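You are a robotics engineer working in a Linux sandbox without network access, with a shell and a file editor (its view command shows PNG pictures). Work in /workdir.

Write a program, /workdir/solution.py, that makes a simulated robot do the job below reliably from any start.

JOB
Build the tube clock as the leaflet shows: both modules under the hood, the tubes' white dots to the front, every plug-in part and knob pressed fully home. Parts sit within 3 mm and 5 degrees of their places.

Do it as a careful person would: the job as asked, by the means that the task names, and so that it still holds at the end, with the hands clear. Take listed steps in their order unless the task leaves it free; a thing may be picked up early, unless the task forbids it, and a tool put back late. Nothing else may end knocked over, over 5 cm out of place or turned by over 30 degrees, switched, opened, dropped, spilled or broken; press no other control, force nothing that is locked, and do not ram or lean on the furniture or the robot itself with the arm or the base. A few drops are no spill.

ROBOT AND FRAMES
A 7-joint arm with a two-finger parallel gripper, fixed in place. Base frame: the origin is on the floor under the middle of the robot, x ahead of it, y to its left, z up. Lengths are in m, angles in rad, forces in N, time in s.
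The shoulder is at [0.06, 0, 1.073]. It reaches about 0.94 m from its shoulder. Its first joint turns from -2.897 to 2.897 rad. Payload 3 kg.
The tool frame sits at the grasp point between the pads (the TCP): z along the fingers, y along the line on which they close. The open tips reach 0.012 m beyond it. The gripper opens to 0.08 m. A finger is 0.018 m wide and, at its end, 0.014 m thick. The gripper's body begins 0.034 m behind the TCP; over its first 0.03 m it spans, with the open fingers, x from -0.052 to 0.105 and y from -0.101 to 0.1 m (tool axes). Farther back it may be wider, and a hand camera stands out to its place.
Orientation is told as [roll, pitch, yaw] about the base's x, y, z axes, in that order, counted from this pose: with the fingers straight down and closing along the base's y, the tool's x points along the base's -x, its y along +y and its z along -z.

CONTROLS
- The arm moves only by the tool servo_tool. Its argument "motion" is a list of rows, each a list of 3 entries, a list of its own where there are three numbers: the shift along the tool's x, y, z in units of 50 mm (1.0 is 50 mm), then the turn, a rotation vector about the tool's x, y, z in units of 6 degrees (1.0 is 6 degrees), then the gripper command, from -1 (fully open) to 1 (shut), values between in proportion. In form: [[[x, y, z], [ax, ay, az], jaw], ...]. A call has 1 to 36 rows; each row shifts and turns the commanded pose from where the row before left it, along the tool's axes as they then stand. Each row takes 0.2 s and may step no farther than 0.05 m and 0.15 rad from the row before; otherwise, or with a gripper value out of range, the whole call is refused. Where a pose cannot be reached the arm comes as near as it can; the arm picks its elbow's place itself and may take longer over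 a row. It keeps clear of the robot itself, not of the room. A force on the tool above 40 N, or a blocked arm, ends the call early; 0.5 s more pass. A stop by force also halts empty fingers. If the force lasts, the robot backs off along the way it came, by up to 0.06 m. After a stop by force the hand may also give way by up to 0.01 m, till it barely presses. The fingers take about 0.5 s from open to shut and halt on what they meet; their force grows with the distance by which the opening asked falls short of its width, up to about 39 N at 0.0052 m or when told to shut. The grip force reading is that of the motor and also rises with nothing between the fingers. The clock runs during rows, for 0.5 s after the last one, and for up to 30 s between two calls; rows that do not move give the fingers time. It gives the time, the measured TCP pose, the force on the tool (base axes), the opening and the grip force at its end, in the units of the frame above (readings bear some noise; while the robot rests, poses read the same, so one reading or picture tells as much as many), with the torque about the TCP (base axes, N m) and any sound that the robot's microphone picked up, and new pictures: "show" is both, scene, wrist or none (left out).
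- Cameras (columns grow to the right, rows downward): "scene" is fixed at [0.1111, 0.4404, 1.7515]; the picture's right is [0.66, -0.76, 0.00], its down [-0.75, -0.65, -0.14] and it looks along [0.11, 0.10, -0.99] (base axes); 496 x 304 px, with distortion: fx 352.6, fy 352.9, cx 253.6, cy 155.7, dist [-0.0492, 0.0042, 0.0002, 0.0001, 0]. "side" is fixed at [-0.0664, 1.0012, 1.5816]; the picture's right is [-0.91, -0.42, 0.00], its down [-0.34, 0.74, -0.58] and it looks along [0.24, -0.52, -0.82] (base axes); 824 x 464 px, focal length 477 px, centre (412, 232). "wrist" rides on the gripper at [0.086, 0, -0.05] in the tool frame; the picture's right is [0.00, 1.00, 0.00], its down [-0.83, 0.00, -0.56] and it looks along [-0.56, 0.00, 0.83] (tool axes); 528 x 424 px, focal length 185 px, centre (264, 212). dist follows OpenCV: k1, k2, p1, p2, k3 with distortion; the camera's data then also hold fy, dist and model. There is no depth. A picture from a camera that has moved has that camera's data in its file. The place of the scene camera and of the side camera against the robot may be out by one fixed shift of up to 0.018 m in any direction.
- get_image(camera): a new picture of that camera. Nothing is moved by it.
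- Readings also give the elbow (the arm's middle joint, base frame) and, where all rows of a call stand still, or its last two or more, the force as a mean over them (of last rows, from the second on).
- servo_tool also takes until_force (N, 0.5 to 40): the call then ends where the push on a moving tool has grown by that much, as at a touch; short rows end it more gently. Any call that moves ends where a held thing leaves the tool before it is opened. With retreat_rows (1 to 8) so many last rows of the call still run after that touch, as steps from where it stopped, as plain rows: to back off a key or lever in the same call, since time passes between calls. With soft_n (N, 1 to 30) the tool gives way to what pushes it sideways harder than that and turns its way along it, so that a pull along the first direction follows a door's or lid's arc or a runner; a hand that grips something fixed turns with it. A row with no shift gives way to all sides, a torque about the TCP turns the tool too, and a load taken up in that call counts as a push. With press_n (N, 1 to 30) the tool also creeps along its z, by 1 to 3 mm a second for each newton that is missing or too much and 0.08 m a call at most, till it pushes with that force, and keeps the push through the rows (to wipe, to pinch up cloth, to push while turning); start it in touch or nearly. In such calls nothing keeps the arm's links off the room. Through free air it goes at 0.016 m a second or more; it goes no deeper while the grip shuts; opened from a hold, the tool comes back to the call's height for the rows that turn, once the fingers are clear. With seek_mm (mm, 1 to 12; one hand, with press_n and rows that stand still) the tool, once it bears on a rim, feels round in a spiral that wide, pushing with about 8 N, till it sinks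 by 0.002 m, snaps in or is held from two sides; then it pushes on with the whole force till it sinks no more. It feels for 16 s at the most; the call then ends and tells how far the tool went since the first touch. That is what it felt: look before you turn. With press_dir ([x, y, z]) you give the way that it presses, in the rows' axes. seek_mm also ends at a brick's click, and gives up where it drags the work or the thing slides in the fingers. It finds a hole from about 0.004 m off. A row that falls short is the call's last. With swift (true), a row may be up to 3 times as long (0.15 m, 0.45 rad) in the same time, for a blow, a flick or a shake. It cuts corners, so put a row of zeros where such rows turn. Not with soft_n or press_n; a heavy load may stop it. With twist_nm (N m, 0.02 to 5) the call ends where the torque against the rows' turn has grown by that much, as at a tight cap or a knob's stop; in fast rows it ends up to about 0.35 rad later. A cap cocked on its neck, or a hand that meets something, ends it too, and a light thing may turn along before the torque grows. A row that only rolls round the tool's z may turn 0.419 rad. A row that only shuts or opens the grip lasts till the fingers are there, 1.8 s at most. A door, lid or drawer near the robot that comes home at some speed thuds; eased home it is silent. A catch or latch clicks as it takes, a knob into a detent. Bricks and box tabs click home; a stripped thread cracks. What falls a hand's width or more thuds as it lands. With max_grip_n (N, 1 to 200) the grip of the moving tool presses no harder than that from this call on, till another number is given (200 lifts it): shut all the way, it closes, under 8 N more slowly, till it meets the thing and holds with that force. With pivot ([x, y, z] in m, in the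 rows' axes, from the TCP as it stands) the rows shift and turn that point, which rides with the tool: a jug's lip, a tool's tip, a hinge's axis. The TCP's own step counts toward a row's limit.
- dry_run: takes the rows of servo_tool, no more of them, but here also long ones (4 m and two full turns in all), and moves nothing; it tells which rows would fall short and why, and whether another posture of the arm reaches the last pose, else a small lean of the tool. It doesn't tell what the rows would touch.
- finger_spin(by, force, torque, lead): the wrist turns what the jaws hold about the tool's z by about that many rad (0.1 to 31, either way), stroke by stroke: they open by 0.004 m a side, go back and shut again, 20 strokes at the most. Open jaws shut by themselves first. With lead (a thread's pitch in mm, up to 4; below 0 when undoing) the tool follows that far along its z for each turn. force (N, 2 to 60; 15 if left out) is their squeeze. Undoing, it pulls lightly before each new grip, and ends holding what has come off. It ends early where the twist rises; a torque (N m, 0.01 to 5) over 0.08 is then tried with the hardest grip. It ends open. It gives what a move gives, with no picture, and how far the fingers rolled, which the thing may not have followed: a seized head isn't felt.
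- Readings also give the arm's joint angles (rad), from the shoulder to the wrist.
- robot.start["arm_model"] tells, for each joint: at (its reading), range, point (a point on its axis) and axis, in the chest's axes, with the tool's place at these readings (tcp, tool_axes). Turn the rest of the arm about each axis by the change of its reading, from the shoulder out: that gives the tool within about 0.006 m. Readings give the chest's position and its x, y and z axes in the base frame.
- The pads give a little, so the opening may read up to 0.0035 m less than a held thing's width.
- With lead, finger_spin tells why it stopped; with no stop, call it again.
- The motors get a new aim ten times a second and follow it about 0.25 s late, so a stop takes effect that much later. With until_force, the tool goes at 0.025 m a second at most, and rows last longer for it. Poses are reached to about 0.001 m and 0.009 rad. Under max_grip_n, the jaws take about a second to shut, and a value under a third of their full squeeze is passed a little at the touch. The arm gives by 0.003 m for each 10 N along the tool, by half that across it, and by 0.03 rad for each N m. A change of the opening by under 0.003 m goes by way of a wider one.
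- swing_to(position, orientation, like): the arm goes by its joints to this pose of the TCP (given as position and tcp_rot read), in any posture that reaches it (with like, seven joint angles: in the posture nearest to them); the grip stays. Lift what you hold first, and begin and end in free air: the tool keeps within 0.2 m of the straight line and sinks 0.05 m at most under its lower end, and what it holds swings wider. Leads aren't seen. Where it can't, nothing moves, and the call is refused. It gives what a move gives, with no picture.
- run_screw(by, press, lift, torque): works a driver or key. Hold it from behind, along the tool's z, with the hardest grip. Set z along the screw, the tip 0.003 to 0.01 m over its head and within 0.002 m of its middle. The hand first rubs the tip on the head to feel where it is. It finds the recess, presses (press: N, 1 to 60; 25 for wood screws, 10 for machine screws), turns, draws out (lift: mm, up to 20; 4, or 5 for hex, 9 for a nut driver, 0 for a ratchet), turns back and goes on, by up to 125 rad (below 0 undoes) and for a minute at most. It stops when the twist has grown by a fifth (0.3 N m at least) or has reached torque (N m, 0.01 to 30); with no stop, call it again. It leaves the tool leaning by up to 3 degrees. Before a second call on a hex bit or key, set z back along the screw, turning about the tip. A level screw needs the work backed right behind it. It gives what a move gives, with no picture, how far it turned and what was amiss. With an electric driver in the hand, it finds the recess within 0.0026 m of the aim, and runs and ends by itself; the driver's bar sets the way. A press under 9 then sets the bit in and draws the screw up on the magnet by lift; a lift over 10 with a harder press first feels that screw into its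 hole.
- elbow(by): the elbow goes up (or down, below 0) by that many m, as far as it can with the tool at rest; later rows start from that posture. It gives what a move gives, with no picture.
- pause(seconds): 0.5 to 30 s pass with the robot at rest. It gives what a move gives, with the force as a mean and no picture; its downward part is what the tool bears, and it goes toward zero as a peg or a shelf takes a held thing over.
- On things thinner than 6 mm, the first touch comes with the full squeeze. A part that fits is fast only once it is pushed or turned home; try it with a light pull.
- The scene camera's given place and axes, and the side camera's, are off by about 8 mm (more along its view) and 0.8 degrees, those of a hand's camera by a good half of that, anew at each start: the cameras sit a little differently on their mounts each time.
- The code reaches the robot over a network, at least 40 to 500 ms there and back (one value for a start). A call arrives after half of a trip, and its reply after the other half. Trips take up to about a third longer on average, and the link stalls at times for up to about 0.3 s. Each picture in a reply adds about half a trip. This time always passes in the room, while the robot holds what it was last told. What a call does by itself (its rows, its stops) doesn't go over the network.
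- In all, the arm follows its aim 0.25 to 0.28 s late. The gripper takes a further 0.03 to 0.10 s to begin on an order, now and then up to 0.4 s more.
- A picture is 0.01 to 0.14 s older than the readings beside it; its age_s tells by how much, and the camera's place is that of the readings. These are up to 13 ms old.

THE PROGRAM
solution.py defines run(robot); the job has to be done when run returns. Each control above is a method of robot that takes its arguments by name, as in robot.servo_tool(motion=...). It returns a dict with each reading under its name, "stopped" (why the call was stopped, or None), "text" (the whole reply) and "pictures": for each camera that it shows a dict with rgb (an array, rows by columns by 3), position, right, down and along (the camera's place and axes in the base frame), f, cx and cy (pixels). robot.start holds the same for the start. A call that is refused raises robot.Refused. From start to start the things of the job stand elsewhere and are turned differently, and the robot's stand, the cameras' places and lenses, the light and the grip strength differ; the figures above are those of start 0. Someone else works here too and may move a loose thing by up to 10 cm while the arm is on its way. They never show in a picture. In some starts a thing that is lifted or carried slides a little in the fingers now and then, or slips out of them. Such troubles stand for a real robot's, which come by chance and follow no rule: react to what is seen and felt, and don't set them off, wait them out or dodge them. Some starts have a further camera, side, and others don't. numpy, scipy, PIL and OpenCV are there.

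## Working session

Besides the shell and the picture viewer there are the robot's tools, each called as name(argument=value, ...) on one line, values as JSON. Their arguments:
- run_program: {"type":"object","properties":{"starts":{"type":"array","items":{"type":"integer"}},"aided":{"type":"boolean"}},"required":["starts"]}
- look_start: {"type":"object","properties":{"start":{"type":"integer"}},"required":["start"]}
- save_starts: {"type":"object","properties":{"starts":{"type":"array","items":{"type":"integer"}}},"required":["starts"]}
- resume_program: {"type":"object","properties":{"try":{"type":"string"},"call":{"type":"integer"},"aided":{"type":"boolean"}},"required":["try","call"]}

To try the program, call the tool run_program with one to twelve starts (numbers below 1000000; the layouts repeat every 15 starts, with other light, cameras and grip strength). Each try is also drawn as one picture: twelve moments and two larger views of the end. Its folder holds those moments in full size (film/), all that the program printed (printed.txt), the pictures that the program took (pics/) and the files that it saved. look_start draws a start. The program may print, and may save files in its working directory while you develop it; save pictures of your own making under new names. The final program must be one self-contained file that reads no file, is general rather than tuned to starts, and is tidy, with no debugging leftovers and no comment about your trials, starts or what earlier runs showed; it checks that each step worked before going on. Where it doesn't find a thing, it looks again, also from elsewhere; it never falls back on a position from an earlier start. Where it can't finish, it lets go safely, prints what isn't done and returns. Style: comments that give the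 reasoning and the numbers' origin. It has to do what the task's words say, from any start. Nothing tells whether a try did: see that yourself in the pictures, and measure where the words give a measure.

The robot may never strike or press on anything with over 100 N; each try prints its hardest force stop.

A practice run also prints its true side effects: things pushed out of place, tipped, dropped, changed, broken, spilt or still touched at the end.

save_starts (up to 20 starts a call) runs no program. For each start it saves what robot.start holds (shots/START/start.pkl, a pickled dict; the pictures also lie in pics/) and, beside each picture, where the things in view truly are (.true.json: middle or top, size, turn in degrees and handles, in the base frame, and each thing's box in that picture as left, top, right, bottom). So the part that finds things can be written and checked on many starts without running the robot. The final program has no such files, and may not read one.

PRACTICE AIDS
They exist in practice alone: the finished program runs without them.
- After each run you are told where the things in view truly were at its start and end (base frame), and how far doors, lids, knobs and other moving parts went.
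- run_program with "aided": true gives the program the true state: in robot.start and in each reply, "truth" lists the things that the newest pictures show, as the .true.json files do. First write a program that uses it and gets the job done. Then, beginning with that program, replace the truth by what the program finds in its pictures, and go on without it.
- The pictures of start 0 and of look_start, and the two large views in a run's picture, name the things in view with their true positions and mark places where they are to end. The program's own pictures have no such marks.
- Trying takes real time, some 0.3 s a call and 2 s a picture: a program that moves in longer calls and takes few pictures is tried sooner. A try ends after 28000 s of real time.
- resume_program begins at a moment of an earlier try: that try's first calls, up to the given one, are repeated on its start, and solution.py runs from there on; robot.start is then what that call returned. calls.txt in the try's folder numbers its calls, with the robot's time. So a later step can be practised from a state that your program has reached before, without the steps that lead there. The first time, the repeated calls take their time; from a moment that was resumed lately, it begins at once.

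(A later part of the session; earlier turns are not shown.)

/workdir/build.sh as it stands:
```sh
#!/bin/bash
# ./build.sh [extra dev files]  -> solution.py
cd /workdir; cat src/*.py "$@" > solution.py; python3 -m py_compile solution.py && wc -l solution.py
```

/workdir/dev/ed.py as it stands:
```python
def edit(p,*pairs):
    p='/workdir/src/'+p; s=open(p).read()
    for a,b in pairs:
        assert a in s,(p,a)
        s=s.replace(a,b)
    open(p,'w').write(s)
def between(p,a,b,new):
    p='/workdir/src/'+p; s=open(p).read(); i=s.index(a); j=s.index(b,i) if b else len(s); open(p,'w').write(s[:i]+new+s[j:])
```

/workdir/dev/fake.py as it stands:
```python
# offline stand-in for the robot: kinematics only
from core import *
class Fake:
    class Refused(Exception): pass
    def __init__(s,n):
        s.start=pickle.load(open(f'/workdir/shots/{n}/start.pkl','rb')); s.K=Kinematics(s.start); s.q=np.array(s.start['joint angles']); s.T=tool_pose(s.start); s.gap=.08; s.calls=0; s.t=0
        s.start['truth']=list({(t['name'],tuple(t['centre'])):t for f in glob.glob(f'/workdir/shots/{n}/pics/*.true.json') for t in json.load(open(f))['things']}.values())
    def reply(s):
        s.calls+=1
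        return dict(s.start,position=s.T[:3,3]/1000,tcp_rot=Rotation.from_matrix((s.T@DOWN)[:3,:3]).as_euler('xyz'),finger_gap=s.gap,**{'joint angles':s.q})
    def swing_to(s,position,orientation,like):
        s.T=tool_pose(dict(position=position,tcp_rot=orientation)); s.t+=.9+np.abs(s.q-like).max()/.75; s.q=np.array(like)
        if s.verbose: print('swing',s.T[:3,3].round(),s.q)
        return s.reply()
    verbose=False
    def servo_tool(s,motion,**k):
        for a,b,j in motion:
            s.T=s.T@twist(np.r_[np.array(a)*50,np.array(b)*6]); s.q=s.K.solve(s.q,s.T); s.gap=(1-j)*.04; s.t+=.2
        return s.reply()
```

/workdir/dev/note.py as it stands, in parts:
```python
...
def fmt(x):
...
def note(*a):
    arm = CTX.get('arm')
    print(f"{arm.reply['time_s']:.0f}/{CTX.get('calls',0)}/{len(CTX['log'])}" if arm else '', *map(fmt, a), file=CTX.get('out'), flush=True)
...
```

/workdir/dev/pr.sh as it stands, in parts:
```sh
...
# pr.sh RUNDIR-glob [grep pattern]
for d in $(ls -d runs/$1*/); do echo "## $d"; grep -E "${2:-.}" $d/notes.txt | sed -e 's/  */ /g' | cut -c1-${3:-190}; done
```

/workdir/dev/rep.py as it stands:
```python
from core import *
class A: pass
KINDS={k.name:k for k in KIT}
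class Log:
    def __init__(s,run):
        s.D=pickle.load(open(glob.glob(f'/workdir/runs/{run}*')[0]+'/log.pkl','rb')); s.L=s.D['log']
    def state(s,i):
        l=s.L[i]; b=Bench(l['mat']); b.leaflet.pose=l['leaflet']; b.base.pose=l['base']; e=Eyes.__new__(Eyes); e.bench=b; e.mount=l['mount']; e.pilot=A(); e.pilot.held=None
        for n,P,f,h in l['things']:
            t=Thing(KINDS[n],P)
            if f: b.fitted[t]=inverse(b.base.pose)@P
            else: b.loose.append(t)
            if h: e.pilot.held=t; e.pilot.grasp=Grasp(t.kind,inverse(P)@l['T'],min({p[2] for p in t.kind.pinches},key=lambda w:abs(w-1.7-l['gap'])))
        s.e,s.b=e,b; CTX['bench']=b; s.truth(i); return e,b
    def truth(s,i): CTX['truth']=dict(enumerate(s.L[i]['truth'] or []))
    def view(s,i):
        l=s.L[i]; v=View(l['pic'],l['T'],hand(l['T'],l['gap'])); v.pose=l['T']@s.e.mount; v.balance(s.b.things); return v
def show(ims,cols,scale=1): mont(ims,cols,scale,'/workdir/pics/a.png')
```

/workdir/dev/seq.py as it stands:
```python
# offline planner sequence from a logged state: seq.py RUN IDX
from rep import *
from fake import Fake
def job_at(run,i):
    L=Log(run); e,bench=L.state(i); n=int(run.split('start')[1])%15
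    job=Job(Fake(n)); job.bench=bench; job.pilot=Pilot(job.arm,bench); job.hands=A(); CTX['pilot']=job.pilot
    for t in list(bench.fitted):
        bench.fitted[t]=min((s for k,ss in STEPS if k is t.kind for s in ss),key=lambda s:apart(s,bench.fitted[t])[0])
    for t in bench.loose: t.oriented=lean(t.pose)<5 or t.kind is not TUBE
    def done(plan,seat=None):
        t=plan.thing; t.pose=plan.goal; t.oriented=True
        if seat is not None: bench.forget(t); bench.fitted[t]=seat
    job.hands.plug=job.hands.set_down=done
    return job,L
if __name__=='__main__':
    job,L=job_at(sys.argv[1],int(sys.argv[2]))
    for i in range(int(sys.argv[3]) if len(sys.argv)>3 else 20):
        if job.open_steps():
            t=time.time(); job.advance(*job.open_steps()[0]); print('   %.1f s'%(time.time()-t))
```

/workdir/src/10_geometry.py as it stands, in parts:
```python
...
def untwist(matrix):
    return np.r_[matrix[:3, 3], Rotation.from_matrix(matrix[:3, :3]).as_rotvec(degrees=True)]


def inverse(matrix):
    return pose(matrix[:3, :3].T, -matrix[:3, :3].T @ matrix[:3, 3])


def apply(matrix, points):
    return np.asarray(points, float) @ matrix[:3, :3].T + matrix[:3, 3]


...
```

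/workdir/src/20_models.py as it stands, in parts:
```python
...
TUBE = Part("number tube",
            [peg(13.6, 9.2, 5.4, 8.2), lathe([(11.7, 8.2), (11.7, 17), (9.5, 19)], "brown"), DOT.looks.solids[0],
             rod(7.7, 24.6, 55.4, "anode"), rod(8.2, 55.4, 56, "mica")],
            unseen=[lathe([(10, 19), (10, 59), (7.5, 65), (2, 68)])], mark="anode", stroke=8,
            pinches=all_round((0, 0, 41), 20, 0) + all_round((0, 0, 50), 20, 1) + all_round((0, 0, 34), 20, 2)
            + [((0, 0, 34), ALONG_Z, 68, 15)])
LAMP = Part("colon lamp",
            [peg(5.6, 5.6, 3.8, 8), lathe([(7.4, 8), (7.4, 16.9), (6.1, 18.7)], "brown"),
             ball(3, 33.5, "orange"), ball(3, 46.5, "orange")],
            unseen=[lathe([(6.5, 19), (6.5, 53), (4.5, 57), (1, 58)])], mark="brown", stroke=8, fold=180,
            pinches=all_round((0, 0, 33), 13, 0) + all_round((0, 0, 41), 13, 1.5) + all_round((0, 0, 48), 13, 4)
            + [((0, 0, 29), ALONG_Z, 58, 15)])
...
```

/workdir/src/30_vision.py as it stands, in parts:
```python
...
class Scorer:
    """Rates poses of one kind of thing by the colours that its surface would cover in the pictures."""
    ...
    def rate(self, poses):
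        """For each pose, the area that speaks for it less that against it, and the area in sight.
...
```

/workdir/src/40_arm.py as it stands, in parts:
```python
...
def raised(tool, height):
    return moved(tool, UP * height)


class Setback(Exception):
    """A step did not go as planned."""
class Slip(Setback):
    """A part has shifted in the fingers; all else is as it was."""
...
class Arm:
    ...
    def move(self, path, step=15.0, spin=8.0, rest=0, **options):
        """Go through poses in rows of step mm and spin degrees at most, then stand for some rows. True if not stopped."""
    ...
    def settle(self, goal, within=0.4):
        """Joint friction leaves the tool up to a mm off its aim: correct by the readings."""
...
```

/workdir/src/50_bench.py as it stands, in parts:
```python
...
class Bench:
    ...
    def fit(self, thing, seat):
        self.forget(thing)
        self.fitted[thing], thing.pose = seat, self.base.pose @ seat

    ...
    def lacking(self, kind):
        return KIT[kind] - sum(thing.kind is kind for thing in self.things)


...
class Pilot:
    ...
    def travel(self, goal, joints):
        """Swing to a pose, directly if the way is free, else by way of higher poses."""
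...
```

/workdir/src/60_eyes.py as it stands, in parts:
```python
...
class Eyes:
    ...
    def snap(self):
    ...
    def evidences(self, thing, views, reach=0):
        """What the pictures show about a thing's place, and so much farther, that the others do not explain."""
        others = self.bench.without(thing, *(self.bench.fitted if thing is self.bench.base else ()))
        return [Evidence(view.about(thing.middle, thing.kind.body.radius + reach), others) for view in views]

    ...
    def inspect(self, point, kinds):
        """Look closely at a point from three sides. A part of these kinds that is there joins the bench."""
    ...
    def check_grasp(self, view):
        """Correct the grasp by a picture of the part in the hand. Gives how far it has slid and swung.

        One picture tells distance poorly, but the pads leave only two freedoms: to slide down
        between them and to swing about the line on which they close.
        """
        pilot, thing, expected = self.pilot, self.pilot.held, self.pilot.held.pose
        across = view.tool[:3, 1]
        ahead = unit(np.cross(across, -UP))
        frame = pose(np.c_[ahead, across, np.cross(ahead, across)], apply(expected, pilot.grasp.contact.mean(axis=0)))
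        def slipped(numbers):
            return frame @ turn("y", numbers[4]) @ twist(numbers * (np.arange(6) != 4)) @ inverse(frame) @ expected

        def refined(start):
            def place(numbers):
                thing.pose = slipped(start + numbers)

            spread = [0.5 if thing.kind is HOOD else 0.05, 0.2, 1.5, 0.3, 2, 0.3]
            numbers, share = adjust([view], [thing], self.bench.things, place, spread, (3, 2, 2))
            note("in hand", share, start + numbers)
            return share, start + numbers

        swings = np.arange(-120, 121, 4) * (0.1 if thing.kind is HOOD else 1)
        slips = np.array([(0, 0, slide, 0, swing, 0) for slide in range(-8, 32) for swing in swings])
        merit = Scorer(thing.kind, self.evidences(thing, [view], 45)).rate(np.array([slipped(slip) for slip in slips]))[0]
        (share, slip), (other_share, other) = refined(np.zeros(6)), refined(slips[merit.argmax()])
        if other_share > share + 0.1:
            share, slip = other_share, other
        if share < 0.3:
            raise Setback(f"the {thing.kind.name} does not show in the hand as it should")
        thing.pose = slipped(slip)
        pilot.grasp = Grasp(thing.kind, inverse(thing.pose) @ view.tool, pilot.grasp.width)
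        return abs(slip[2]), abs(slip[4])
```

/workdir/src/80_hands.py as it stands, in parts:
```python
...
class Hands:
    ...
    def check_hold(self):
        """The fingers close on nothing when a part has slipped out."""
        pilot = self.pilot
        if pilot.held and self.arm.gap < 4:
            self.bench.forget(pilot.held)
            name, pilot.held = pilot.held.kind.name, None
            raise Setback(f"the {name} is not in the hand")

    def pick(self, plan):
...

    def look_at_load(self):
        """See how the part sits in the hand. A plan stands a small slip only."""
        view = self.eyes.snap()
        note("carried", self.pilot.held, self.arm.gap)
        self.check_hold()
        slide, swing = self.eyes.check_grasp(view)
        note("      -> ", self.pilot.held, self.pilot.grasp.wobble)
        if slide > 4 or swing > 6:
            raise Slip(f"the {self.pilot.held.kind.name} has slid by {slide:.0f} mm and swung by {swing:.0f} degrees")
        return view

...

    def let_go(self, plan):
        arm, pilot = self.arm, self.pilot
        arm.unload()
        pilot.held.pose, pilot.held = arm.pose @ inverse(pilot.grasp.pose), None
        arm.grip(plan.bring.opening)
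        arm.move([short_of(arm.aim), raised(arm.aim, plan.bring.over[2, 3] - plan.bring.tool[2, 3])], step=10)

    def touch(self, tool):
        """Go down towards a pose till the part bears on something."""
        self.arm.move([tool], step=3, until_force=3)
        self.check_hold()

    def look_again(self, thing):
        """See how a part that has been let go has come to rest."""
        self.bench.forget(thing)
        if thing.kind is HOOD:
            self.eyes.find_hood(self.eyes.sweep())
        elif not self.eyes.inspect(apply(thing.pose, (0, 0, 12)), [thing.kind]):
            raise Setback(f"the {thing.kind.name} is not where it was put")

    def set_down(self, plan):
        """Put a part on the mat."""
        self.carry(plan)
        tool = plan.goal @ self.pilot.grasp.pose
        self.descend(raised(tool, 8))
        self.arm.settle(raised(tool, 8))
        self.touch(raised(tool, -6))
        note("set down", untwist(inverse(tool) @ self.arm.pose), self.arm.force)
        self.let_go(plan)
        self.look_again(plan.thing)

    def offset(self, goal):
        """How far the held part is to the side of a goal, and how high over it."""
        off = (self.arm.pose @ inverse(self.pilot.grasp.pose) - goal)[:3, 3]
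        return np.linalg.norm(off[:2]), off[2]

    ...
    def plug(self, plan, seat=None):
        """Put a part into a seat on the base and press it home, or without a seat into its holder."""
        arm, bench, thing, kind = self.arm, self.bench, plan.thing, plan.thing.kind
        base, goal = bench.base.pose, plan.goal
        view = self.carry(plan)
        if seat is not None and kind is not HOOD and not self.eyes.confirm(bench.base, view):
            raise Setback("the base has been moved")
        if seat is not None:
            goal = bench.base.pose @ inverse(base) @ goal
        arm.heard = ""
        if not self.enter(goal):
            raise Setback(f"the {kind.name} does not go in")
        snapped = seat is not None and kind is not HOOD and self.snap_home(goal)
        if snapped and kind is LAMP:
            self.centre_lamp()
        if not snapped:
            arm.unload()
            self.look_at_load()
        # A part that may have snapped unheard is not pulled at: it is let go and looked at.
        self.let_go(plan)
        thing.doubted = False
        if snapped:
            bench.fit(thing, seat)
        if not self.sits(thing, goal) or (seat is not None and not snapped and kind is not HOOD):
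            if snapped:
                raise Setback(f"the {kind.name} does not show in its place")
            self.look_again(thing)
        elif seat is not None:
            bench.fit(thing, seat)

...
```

```bash
cd /workdir && python3 - <<'E'
import sys; sys.path.insert(0,'dev')
from ed import *
between('60_eyes.py','        swings = np.arange(-120','        thing.pose = slipped(slip)','''        share, slip = refined(np.zeros(6))
        if share < 0.65:
            # Edges lead to the truth from 2 mm away; a wide swing is found by the colours first.
            slips = np.array([(0, 0, slide, 0, swing, 0) for slide in range(-8, 32) for swing in range(-120, 121, 4)])
            scorer = Scorer(thing.kind, self.evidences(thing, [view], 45))
            starts = [slips[scorer.rate(np.array([slipped(slip) for slip in slips]))[0].argmax()]]
            starts += [np.array([0, 0, slide, 0, 0, 0]) for slide in range(-3, 22, 3) if slide]
            share, slip = max([(share + 0.1, slip)] + [refined(start) for start in starts], key=lambda fit: fit[0])
        if share < 0.42:
            return None
''')
edit('60_eyes.py',("Gives how far it has slid and swung.","Gives how far it has slid and swung, or None."))
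between('80_hands.py','    def look_at_load(','    def let_go(','''    def look_at_load(self, blind=False):
        """See how the part sits in the hand, and give the picture. A plan stands a small slip only."""
        view, name = self.eyes.snap(), self.pilot.held.kind.name
        note("carried", self.pilot.held, self.arm.gap)
        self.check_hold()
        slip = self.eyes.check_grasp(view)
        note("      -> ", self.pilot.held, self.pilot.grasp.wobble)
        if slip and (slip[0] > 4 or slip[1] > 6):
            raise Slip(f"the {name} has slid by {slip[0]:.0f} mm and swung by {slip[1]:.0f} degrees")
        if not (slip or blind):
            raise Setback(f"the {name} does not show in the hand as it should")
        return view

    def carry(self, plan):
        """Bring the part over its goal."""
        if plan.fetch:
            self.pick(plan)
        self.pilot.travel(plan.bring.over, plan.bring.joints)

''')
between('80_hands.py','    def set_down(','    def offset(','''    def set_down(self, plan):
        """Put a part on a free spot of the mat. That works by touch even if its pose in the hand is unknown."""
        self.carry(plan)
        self.look_at_load(blind=True)
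        tool = plan.goal @ self.pilot.grasp.pose
        if self.arm.move([raised(tool, 8)], step=10, until_force=3):
            self.arm.settle(raised(tool, 8))
            self.touch(raised(tool, -25))
        self.check_hold()
        note("set down", untwist(inverse(tool) @ self.arm.pose), self.arm.force)
        self.let_go(plan)
        self.look_again(plan.thing)

''')
edit('80_hands.py',("        view = self.carry(plan)\n","        self.carry(plan)\n        view = self.look_at_load()\n"))
edit('60_eyes.py',('''            note("in hand", share, start + numbers)
''',''),('''        if share < 0.42:
            return None''','''        note("in hand", share, slip)
        if share < 0.42:
            return None'''))
E
./build.sh dev/note.py; cd dev; cat > t7.py <<'E'
# inspect on all logged seeds
from rep import *
import re,core
for run in sys.argv[1:]:
    L=Log(run); seed=None
    for line in open(glob.glob(f'/workdir/runs/{run}*')[0]+'/notes.txt'):
        m=re.match(r'\d+/\d+/(\d+) seed (.*) \((.*)\)',line)
        if m:
            i=int(m[1]); k=KINDS[m[2]]
            if k not in (TUBE,LAMP) and run=='014': continue
            e,b=L.state(i); W=[L.view(j) for j in range(i,i+3)]; W4=[L.view(i+3)]; it=iter(W+W4*3); e.look=lambda *a:next(it); L.truth(i+1)
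            out=[]; core.note=lambda *a: out.append(' '.join(map(fmt,a)) if a[0] not in('found',) else fmt(a[1])) if a[0]!='  detail' else None
            t0=time.time(); e.inspect(apply(b.mat.pose,np.array(m[3].split(),float)),[k]+[LAMP]*(k is TUBE and b.lacking(LAMP)))
            print(i,m[2][:5],m[3],'|',' '.join(out).replace('quality','q').replace('  fine',''),'%.0fs'%(time.time()-t0))
E
export OMP_NUM_THREADS=1; (python3 t7.py 017_start4 > /tmp/a 2>&1 & python3 t7.py 017_start8 017_start0 > /tmp/b 2>&1; wait); cat /tmp/a; awk '!s[$2 $3 $4]++' /tmp/b | head -30
```

```text
2021 solution.py
7 blue  208 -84 19 | q 0.64 0.74  <blue (212.6 -72.5 2.2) t27.8 y92.4 err(0.5 0 0.4) t30 y92> True 2s
10 purpl -232 -56 -2 | q 0.49 0.59  <purple (-218.3 -57.7 1.8) t30.6 y51.2 err(0.26 -0.16 -0.34) t30 y52> True 1s
13 knob 252 -4 5 | q 0.65 0.98  <knob (254 0 0.7) t0.0 y63.4 err(0.6 0.1 -0.2) t0 y40> True 2s
16 knob -296 -24 5 | q 0.67 0.93  <knob (-300.1 -19.7 0.6) t0.0 y133.8 err(-0.49 -0.01 -0.34) t0 y0> True 1s
19 numbe 204 64 19 | q 0.58 0.70  <number (215.7 61.5 6) t57.9 y77.4 err(0.1 0.2 -0.5) t58 y200> False 2s
22 numbe -300 72 19 | q 0.47 0.84  <number (-300.2 69.9 2.4) t0.0 y0.1 err(0.09 -0.34 -0.36) t0 y0> True 2s
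26 numbe -232 72 19 | q 0.43 0.85  <number (-230.2 70.1 2.3) t0.0 y0.4 err(-0.7 -0.1 -0.5) t0 y0> True 2s
30 numbe -260 16 12 | q -0.20 q 0.43 0.80  <colon (-258.9 17.1 0.6) t0.0 y-61.4 err(-0.38 0.06 -0.17) t0 y53> True 3s
33 numbe 276 120 12 | q 0.45 0.70  <number (289.7 124.3 12.7) t92.6 y75.8 err(0.9 0.1 -0.5) t93 y76> False 2s
36 colon 208 64 19 | q 0.46 0.28 1s
39 colon 276 120 12 | q 0.42 0.22 1s
42 colon -260 16 12 | q 0.38 0.79  <colon (-259.1 17.1 0.6) t0.0 y-69.8 err(-0.49 0.02 -0.1) t0 y53> True 2s
61 purpl -216 -88 5 | q 0.63 0.73  <purple (-224 -95.2 0.6) t0.0 y-0.3 err(-0.01 0.17 -0.07) t0 y0> True 1s
64 numbe 204 64 12 | q 0.58 0.67  <number (216.2 61.3 6.1) t58.3 y77.6 err(0.4 0 -0.6) t59 y200> False 2s
67 numbe 276 132 5 | q 0.47 0.69  <number (289.5 124.1 12.9) t93.0 y75.9 err(0.7 -0.1 -0.5) t93 y76> False 2s
70 numbe 268 120 19 | q 0.49 0.69  <number (289.8 124.1 13) t92.7 y76.2 err(1 -0.3 -0.2) t93 y76> False 2s
73 numbe 256 136 5 | q 0.46 0.64  <number (289.7 124 13.4) t93.3 y75.1 err(0.9 -0.2 -0.2) t93 y76> False 2s
7 blue  228 -76 19 | q 0.67 0.80  <blue (227.6 -62.8 1.8) t29.0 y-104.8 err(-0.41 0.32 0.15) t30 y-104> True 1s
10 purpl -236 -64 19 | q 0.55 0.71  <purple (-245.5 -59.2 1.2) t29.2 y-38.0 err(-0.1 0.5 -0.6) t30 y-38> True 2s
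13 knob 264 -20 5 | q 0.71 0.95  <knob (270.1 -19.9 0.3) t0.0 y2.3 err(-0.11 0.06 -0.4) t0 y0> True 2s
16 knob -300 -12 5 | q 0.72 0.90  <knob (-306.2 -12.6 0.3) t0.0 y90.5 err(-0.9 -0.1 -0.4) t0 y9> True 1s
19 numbe -300 112 12 | q 0.45 0.72  <number (-299.7 95.3 13.1) t94.6 y-11.0 err(0.4 -0.5 -1) t93 y-9> False 2s
22 numbe 300 76 19 | q 0.42 0.87  <number (299.9 70 2.2) t0.0 y-0.4 err(0 -0.7 -0.3) t0 y0> True 2s
26 numbe 232 72 19 | q 0.43 0.85  <number (230 69.9 2) t0.0 y-0.6 err(0.1 -0.1 -0.5) t0 y0> True 2s
30 numbe -192 4 12 | q -0.15 q 0.48 0.78  <colon (-193.8 3.2 0.2) t0.0 y-87.9 err(0.6 -0.4 -0.3) t0 y186> True 3s
33 numbe -300 132 5 | q 0.40 0.79  <number (-299.6 95.3 12.9) t93.7 y-9.5 err(0.6 -0.4 -0.7) t93 y-9> False 2s
36 numbe -228 68 33 | q 0.40 0.91  <number (-230.1 70.2 2.1) t0.0 y-0.4 err(-0.4 -0.07 -0.44) t0 y0> True 3s
40 colon -192 4 12 | q 0.46 0.79  <colon (-194 3.5 0.3) t0.0 y-70.7 err(0.36 -0.15 -0.17) t0 y186> True 2s
7 blue  216 -80 12 | q 0.65 0.72  <blue (225 -85.2 2.9) t0.0 y0.1 err(0 0.4 1.2) t0 y0> True 1s
10 purpl -220 -80 5 | q 0.64 0.74  <purple (-224.9 -85.1 2.4) t0.0 y0.1 err(0.5 -0.3 0.6) t0 y0> True 1s
13 knob 284 0 12 | q 0.62 0.91  <knob (282 -3.9 0.6) t0.0 y-142.6 err(-0.4 0.3 0.6) t0 y-58> True 1s
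16 knob -320 -16 5 | q 0.71 0.95  <knob (-315.9 -9.9 0.4) t0.0 y109.0 err(0.02 -0.07 0.3) t0 y18> True 1s
23 numbe -228 76 19 | q 0.48 0.87  <number (-230 70.1 2.1) t0.0 y-0.1 err(0.3 -0.13 0.22) t0 y0> True 3s
27 numbe -300 76 19 | q 0.47 0.91  <number (-300 70.2 2.1) t0.0 y-0.8 err(-0.33 0.01 0.26) t0 y0> True 2s
31 numbe 308 28 19 | q 0.56 0.75  <number (303.2 43.3 12.6) t92.9 y-166.6 err(0.6 0.2 0) t93 y199> False 2s
34 numbe 308 -4 5 | q 0.54 0.70  <number (303.5 43.3 12.8) t93.3 y3.2 err(0.5 0.2 -0.1) t93 y199> False 2s
37 colon -392 -64 -2 | q 0.41 0.81  <colon (-387.9 -60.9 -9.7) t0.0 y-67.1 err(0.15 -0.15 0.43) t0 y25> True 1s
```

```bash
cd /workdir/dev; export OMP_NUM_THREADS=1; (python3 seq.py 017_start8 50 > /tmp/a 2>&1 & python3 seq.py 017_start4 116 > /tmp/b 2>&1; wait); cat /tmp/a /tmp/b | sed -e 's/ err([^)]*) t[0-9]* y[-0-9]*//' -e 's/0.0.0 //' | awk '/ s$/{print p $0; p=""; next} /None$/{next} {p=p $0}' | cut -c1-210
```

```text
put right <blue (227.1 -62.6 1.6) t30.3 y-104.9> [cost 8.2 tcp(0 4 29) tilt 0 (y-105 t30 o42 r2) -> (225 -85 2.5) t0 (y0 t0 o42 r10)] True   8.0 s
plug <blue (225 -85 2.5) t0.0 y0.0> [cost 12.2 tcp(0 0 18) tilt 0 (y90 t0 o52 r19) -> (-112 60 26) t0 (y90 t0 o52 r8)]   10.6 s
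put right <colon (-194.1 3.4 0.5) t0.0 y74.6> [cost 2.6 tcp(0 0 33) tilt 0 (y-15 t0 o29 r8) -> (-320 -110 0) t0 (y90 t0 o29 r20)] False   18.2 s
put right <hood (0 -69.7 0.1) t0.0 y-0.0> [cost 0.0 tcp(0 0 24) tilt 0 (y-90 t0 o74 r20) -> (-40 -110 0) t0 (y-90 t0 o74 r20)] False   11.3 s
plug <purple (-245.7 -59.2 1.3) t29.4 y-38.2> [cost 8.5 tcp(2.6 1.4 29) tilt 15 (y3 t21 o33 r5) -> (112 60.2 26) t0 (y45 t15 o41 r6)]   3.9 s
plug <hood (-40 -110 0) t0.0 y0.0> [cost 0.2 tcp(0 0 24) tilt 0 (y90 t0 o74 r20) -> (0 60.1 22) t0 (y90 t0 o74 r12)]   2.1 s
plug <colon (-320 -110 0) t0.0 y180.0> [cost 0.4 tcp(0 0 33) tilt 0 (y75 t0 o29 r20) -> (0 60.1 46) t0 (y75 t0 o29 r12)]   1.5 s
plug <number (-230.1 70.2 1.8) t0.0 y-0.3> [cost 0.1 tcp(0 0 41) tilt 0 (y75 t0 o36 r8) -> (-72 60.1 46) t0 (y75 t0 o36 r14)]   4.8 s
plug <number (299.9 70 2) t0.0 y-0.5> [cost 0.6 tcp(0 0 41) tilt 0 (y75 t0 o36 r7) -> (72 60.2 46) t0 (y75 t0 o36 r14)]   1.1 s
plug <number (230 70 1.7) t0.0 y-0.7> [cost 1.5 tcp(0 0 43) tilt 0 (y74 t0 o36 r20) -> (-34 60.1 46) t0 (y75 t0 o36 r6)]   2.0 s
put right <number (-299.5 94.8 13.5) t94.3 y-10.3> [cost 24.6 tcp(-6.8 -6.8 38.4) tilt 105 (y-5 t15 o28 r17) -> (-86 -110.1 11.8) t90 (y90 t15 o36 r20)] False   24.2 s
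put right <number (-86 -110.1 11.8) t90.0 y90.0> [cost 12.3 tcp(-5 -5 57.1) tilt 45 (y90 t45 o36 r2) -> (-0.1 -73.1 0) t0 (y75 t45 o36 r13)] False   10.1 s
plug <number (-0.1 -73.1 0) t0.0 y120.0> [cost 1.6 tcp(0 0 43) tilt 0 (y-165 t0 o36 r14) -> (34 60.1 46) t0 (y75 t0 o36 r6)]   2.0 s
plug <knob (-306.2 -12.7 -0.1) t0.0 y-0.9> [cost 3.9 tcp(0 0 14) tilt 0 (y179 t0 o36 r20) -> (-144 60 56) t0 (y45 t0 o36 r4)]   2.0 s
plug <knob (270 -19.9 0.2) t0.0 y109.1> [cost 4.3 tcp(0 0 14) tilt 0 (y-71 t0 o36 r20) -> (144 60.2 56) t0 (y60 t0 o36 r2)]   0.8 s
put right <colon (-96.7 -109.9 8.3) t91.7 y93.7> [cost 20.0 tcp(10.5 -6.1 40) tilt 60 (y90 t32 o29 r17) -> (25.1 -58.5 7.4) t90 (y120 t30 o29 r12)] False   20.2 s
put right <colon (25.1 -58.5 7.4) t90.0 y120.0> [cost 19.5 tcp(9 -5.2 39) tilt 60 (y120 t30 o29 r11) -> (-91 -110 7.4) t90 (y90 t30 o29 r20)] False   16.0 s
put right <colon (-91 -110 7.4) t90.0 y90.0> [cost 19.5 tcp(9 -5.2 39) tilt 60 (y90 t30 o29 r20) -> (25.1 -58.5 7.4) t90 (y120 t30 o29 r11)] False   17.3 s
put right <colon (25.1 -58.5 7.4) t90.0 y120.0> [cost 19.5 tcp(9 -5.2 39) tilt 60 (y120 t30 o29 r11) -> (-91 -110 7.4) t90 (y90 t30 o29 r20)] False   17.3 s
put right <colon (-91 -110 7.4) t90.0 y90.0> [cost 19.5 tcp(9 -5.2 39) tilt 60 (y90 t30 o29 r20) -> (25.1 -58.5 7.4) t90 (y120 t30 o29 r11)] False   18.8 s
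put right <colon (25.1 -58.5 7.4) t90.0 y120.0> [cost 19.5 tcp(9 -5.2 39) tilt 60 (y120 t30 o29 r11) -> (-91 -110 7.4) t90 (y90 t30 o29 r20)] False   18.6 s
put right <colon (-91 -110 7.4) t90.0 y90.0> [cost 19.5 tcp(9 -5.2 39) tilt 60 (y90 t30 o29 r20) -> (25.1 -58.5 7.4) t90 (y120 t30 o29 r11)] False   16.0 s
put right <colon (25.1 -58.5 7.4) t90.0 y120.0> [cost 19.5 tcp(9 -5.2 39) tilt 60 (y120 t30 o29 r11) -> (-91 -110 7.4) t90 (y90 t30 o29 r20)] False   18.5 s
put right <colon (-91 -110 7.4) t90.0 y90.0> [cost 19.5 tcp(9 -5.2 39) tilt 60 (y90 t30 o29 r20) -> (25.1 -58.5 7.4) t90 (y120 t30 o29 r11)] False   19.0 s
put right <colon (25.1 -58.5 7.4) t90.0 y120.0> [cost 19.5 tcp(9 -5.2 39) tilt 60 (y120 t30 o29 r11) -> (-91 -110 7.4) t90 (y90 t30 o29 r20)] False   16.0 s
put right <colon (-91 -110 7.4) t90.0 y90.0> [cost 19.5 tcp(9 -5.2 39) tilt 60 (y90 t30 o29 r20) -> (25.1 -58.5 7.4) t90 (y120 t30 o29 r11)] False   19.1 s
put right <colon (25.1 -58.5 7.4) t90.0 y120.0> [cost 19.5 tcp(9 -5.2 39) tilt 60 (y120 t30 o29 r11) -> (-91 -110 7.4) t90 (y90 t30 o29 r20)] False   19.3 s
put right <colon (-91 -110 7.4) t90.0 y90.0> [cost 19.5 tcp(9 -5.2 39) tilt 60 (y90 t30 o29 r20) -> (25.1 -58.5 7.4) t90 (y120 t30 o29 r11)] False   20.1 s
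put right <colon (25.1 -58.5 7.4) t90.0 y120.0> [cost 19.5 tcp(9 -5.2 39) tilt 60 (y120 t30 o29 r11) -> (-91 -110 7.4) t90 (y90 t30 o29 r20)] False   18.8 s
put right <colon (-91 -110 7.4) t90.0 y90.0> [cost 19.5 tcp(9 -5.2 39) tilt 60 (y90 t30 o29 r20) -> (25.1 -58.5 7.4) t90 (y120 t30 o29 r11)] False   17.3 s
put right <colon (25.1 -58.5 7.4) t90.0 y120.0> [cost 19.5 tcp(9 -5.2 39) tilt 60 (y120 t30 o29 r11) -> (-91 -110 7.4) t90 (y90 t30 o29 r20)] False   14.7 s
put right <colon (-91 -110 7.4) t90.0 y90.0> [cost 19.5 tcp(9 -5.2 39) tilt 60 (y90 t30 o29 r20) -> (25.1 -58.5 7.4) t90 (y120 t30 o29 r11)] False   15.2 s
put right <colon (25.1 -58.5 7.4) t90.0 y120.0> [cost 19.5 tcp(9 -5.2 39) tilt 60 (y120 t30 o29 r11) -> (-91 -110 7.4) t90 (y90 t30 o29 r20)] False   16.6 s
put right <colon (-91 -110 7.4) t90.0 y90.0> [cost 19.5 tcp(9 -5.2 39) tilt 60 (y90 t30 o29 r20) -> (25.1 -58.5 7.4) t90 (y120 t30 o29 r11)] False   20.8 s
put right <colon (25.1 -58.5 7.4) t90.0 y120.0> [cost 19.5 tcp(9 -5.2 39) tilt 60 (y120 t30 o29 r11) -> (-91 -110 7.4) t90 (y90 t30 o29 r20)] False   19.4 s
```

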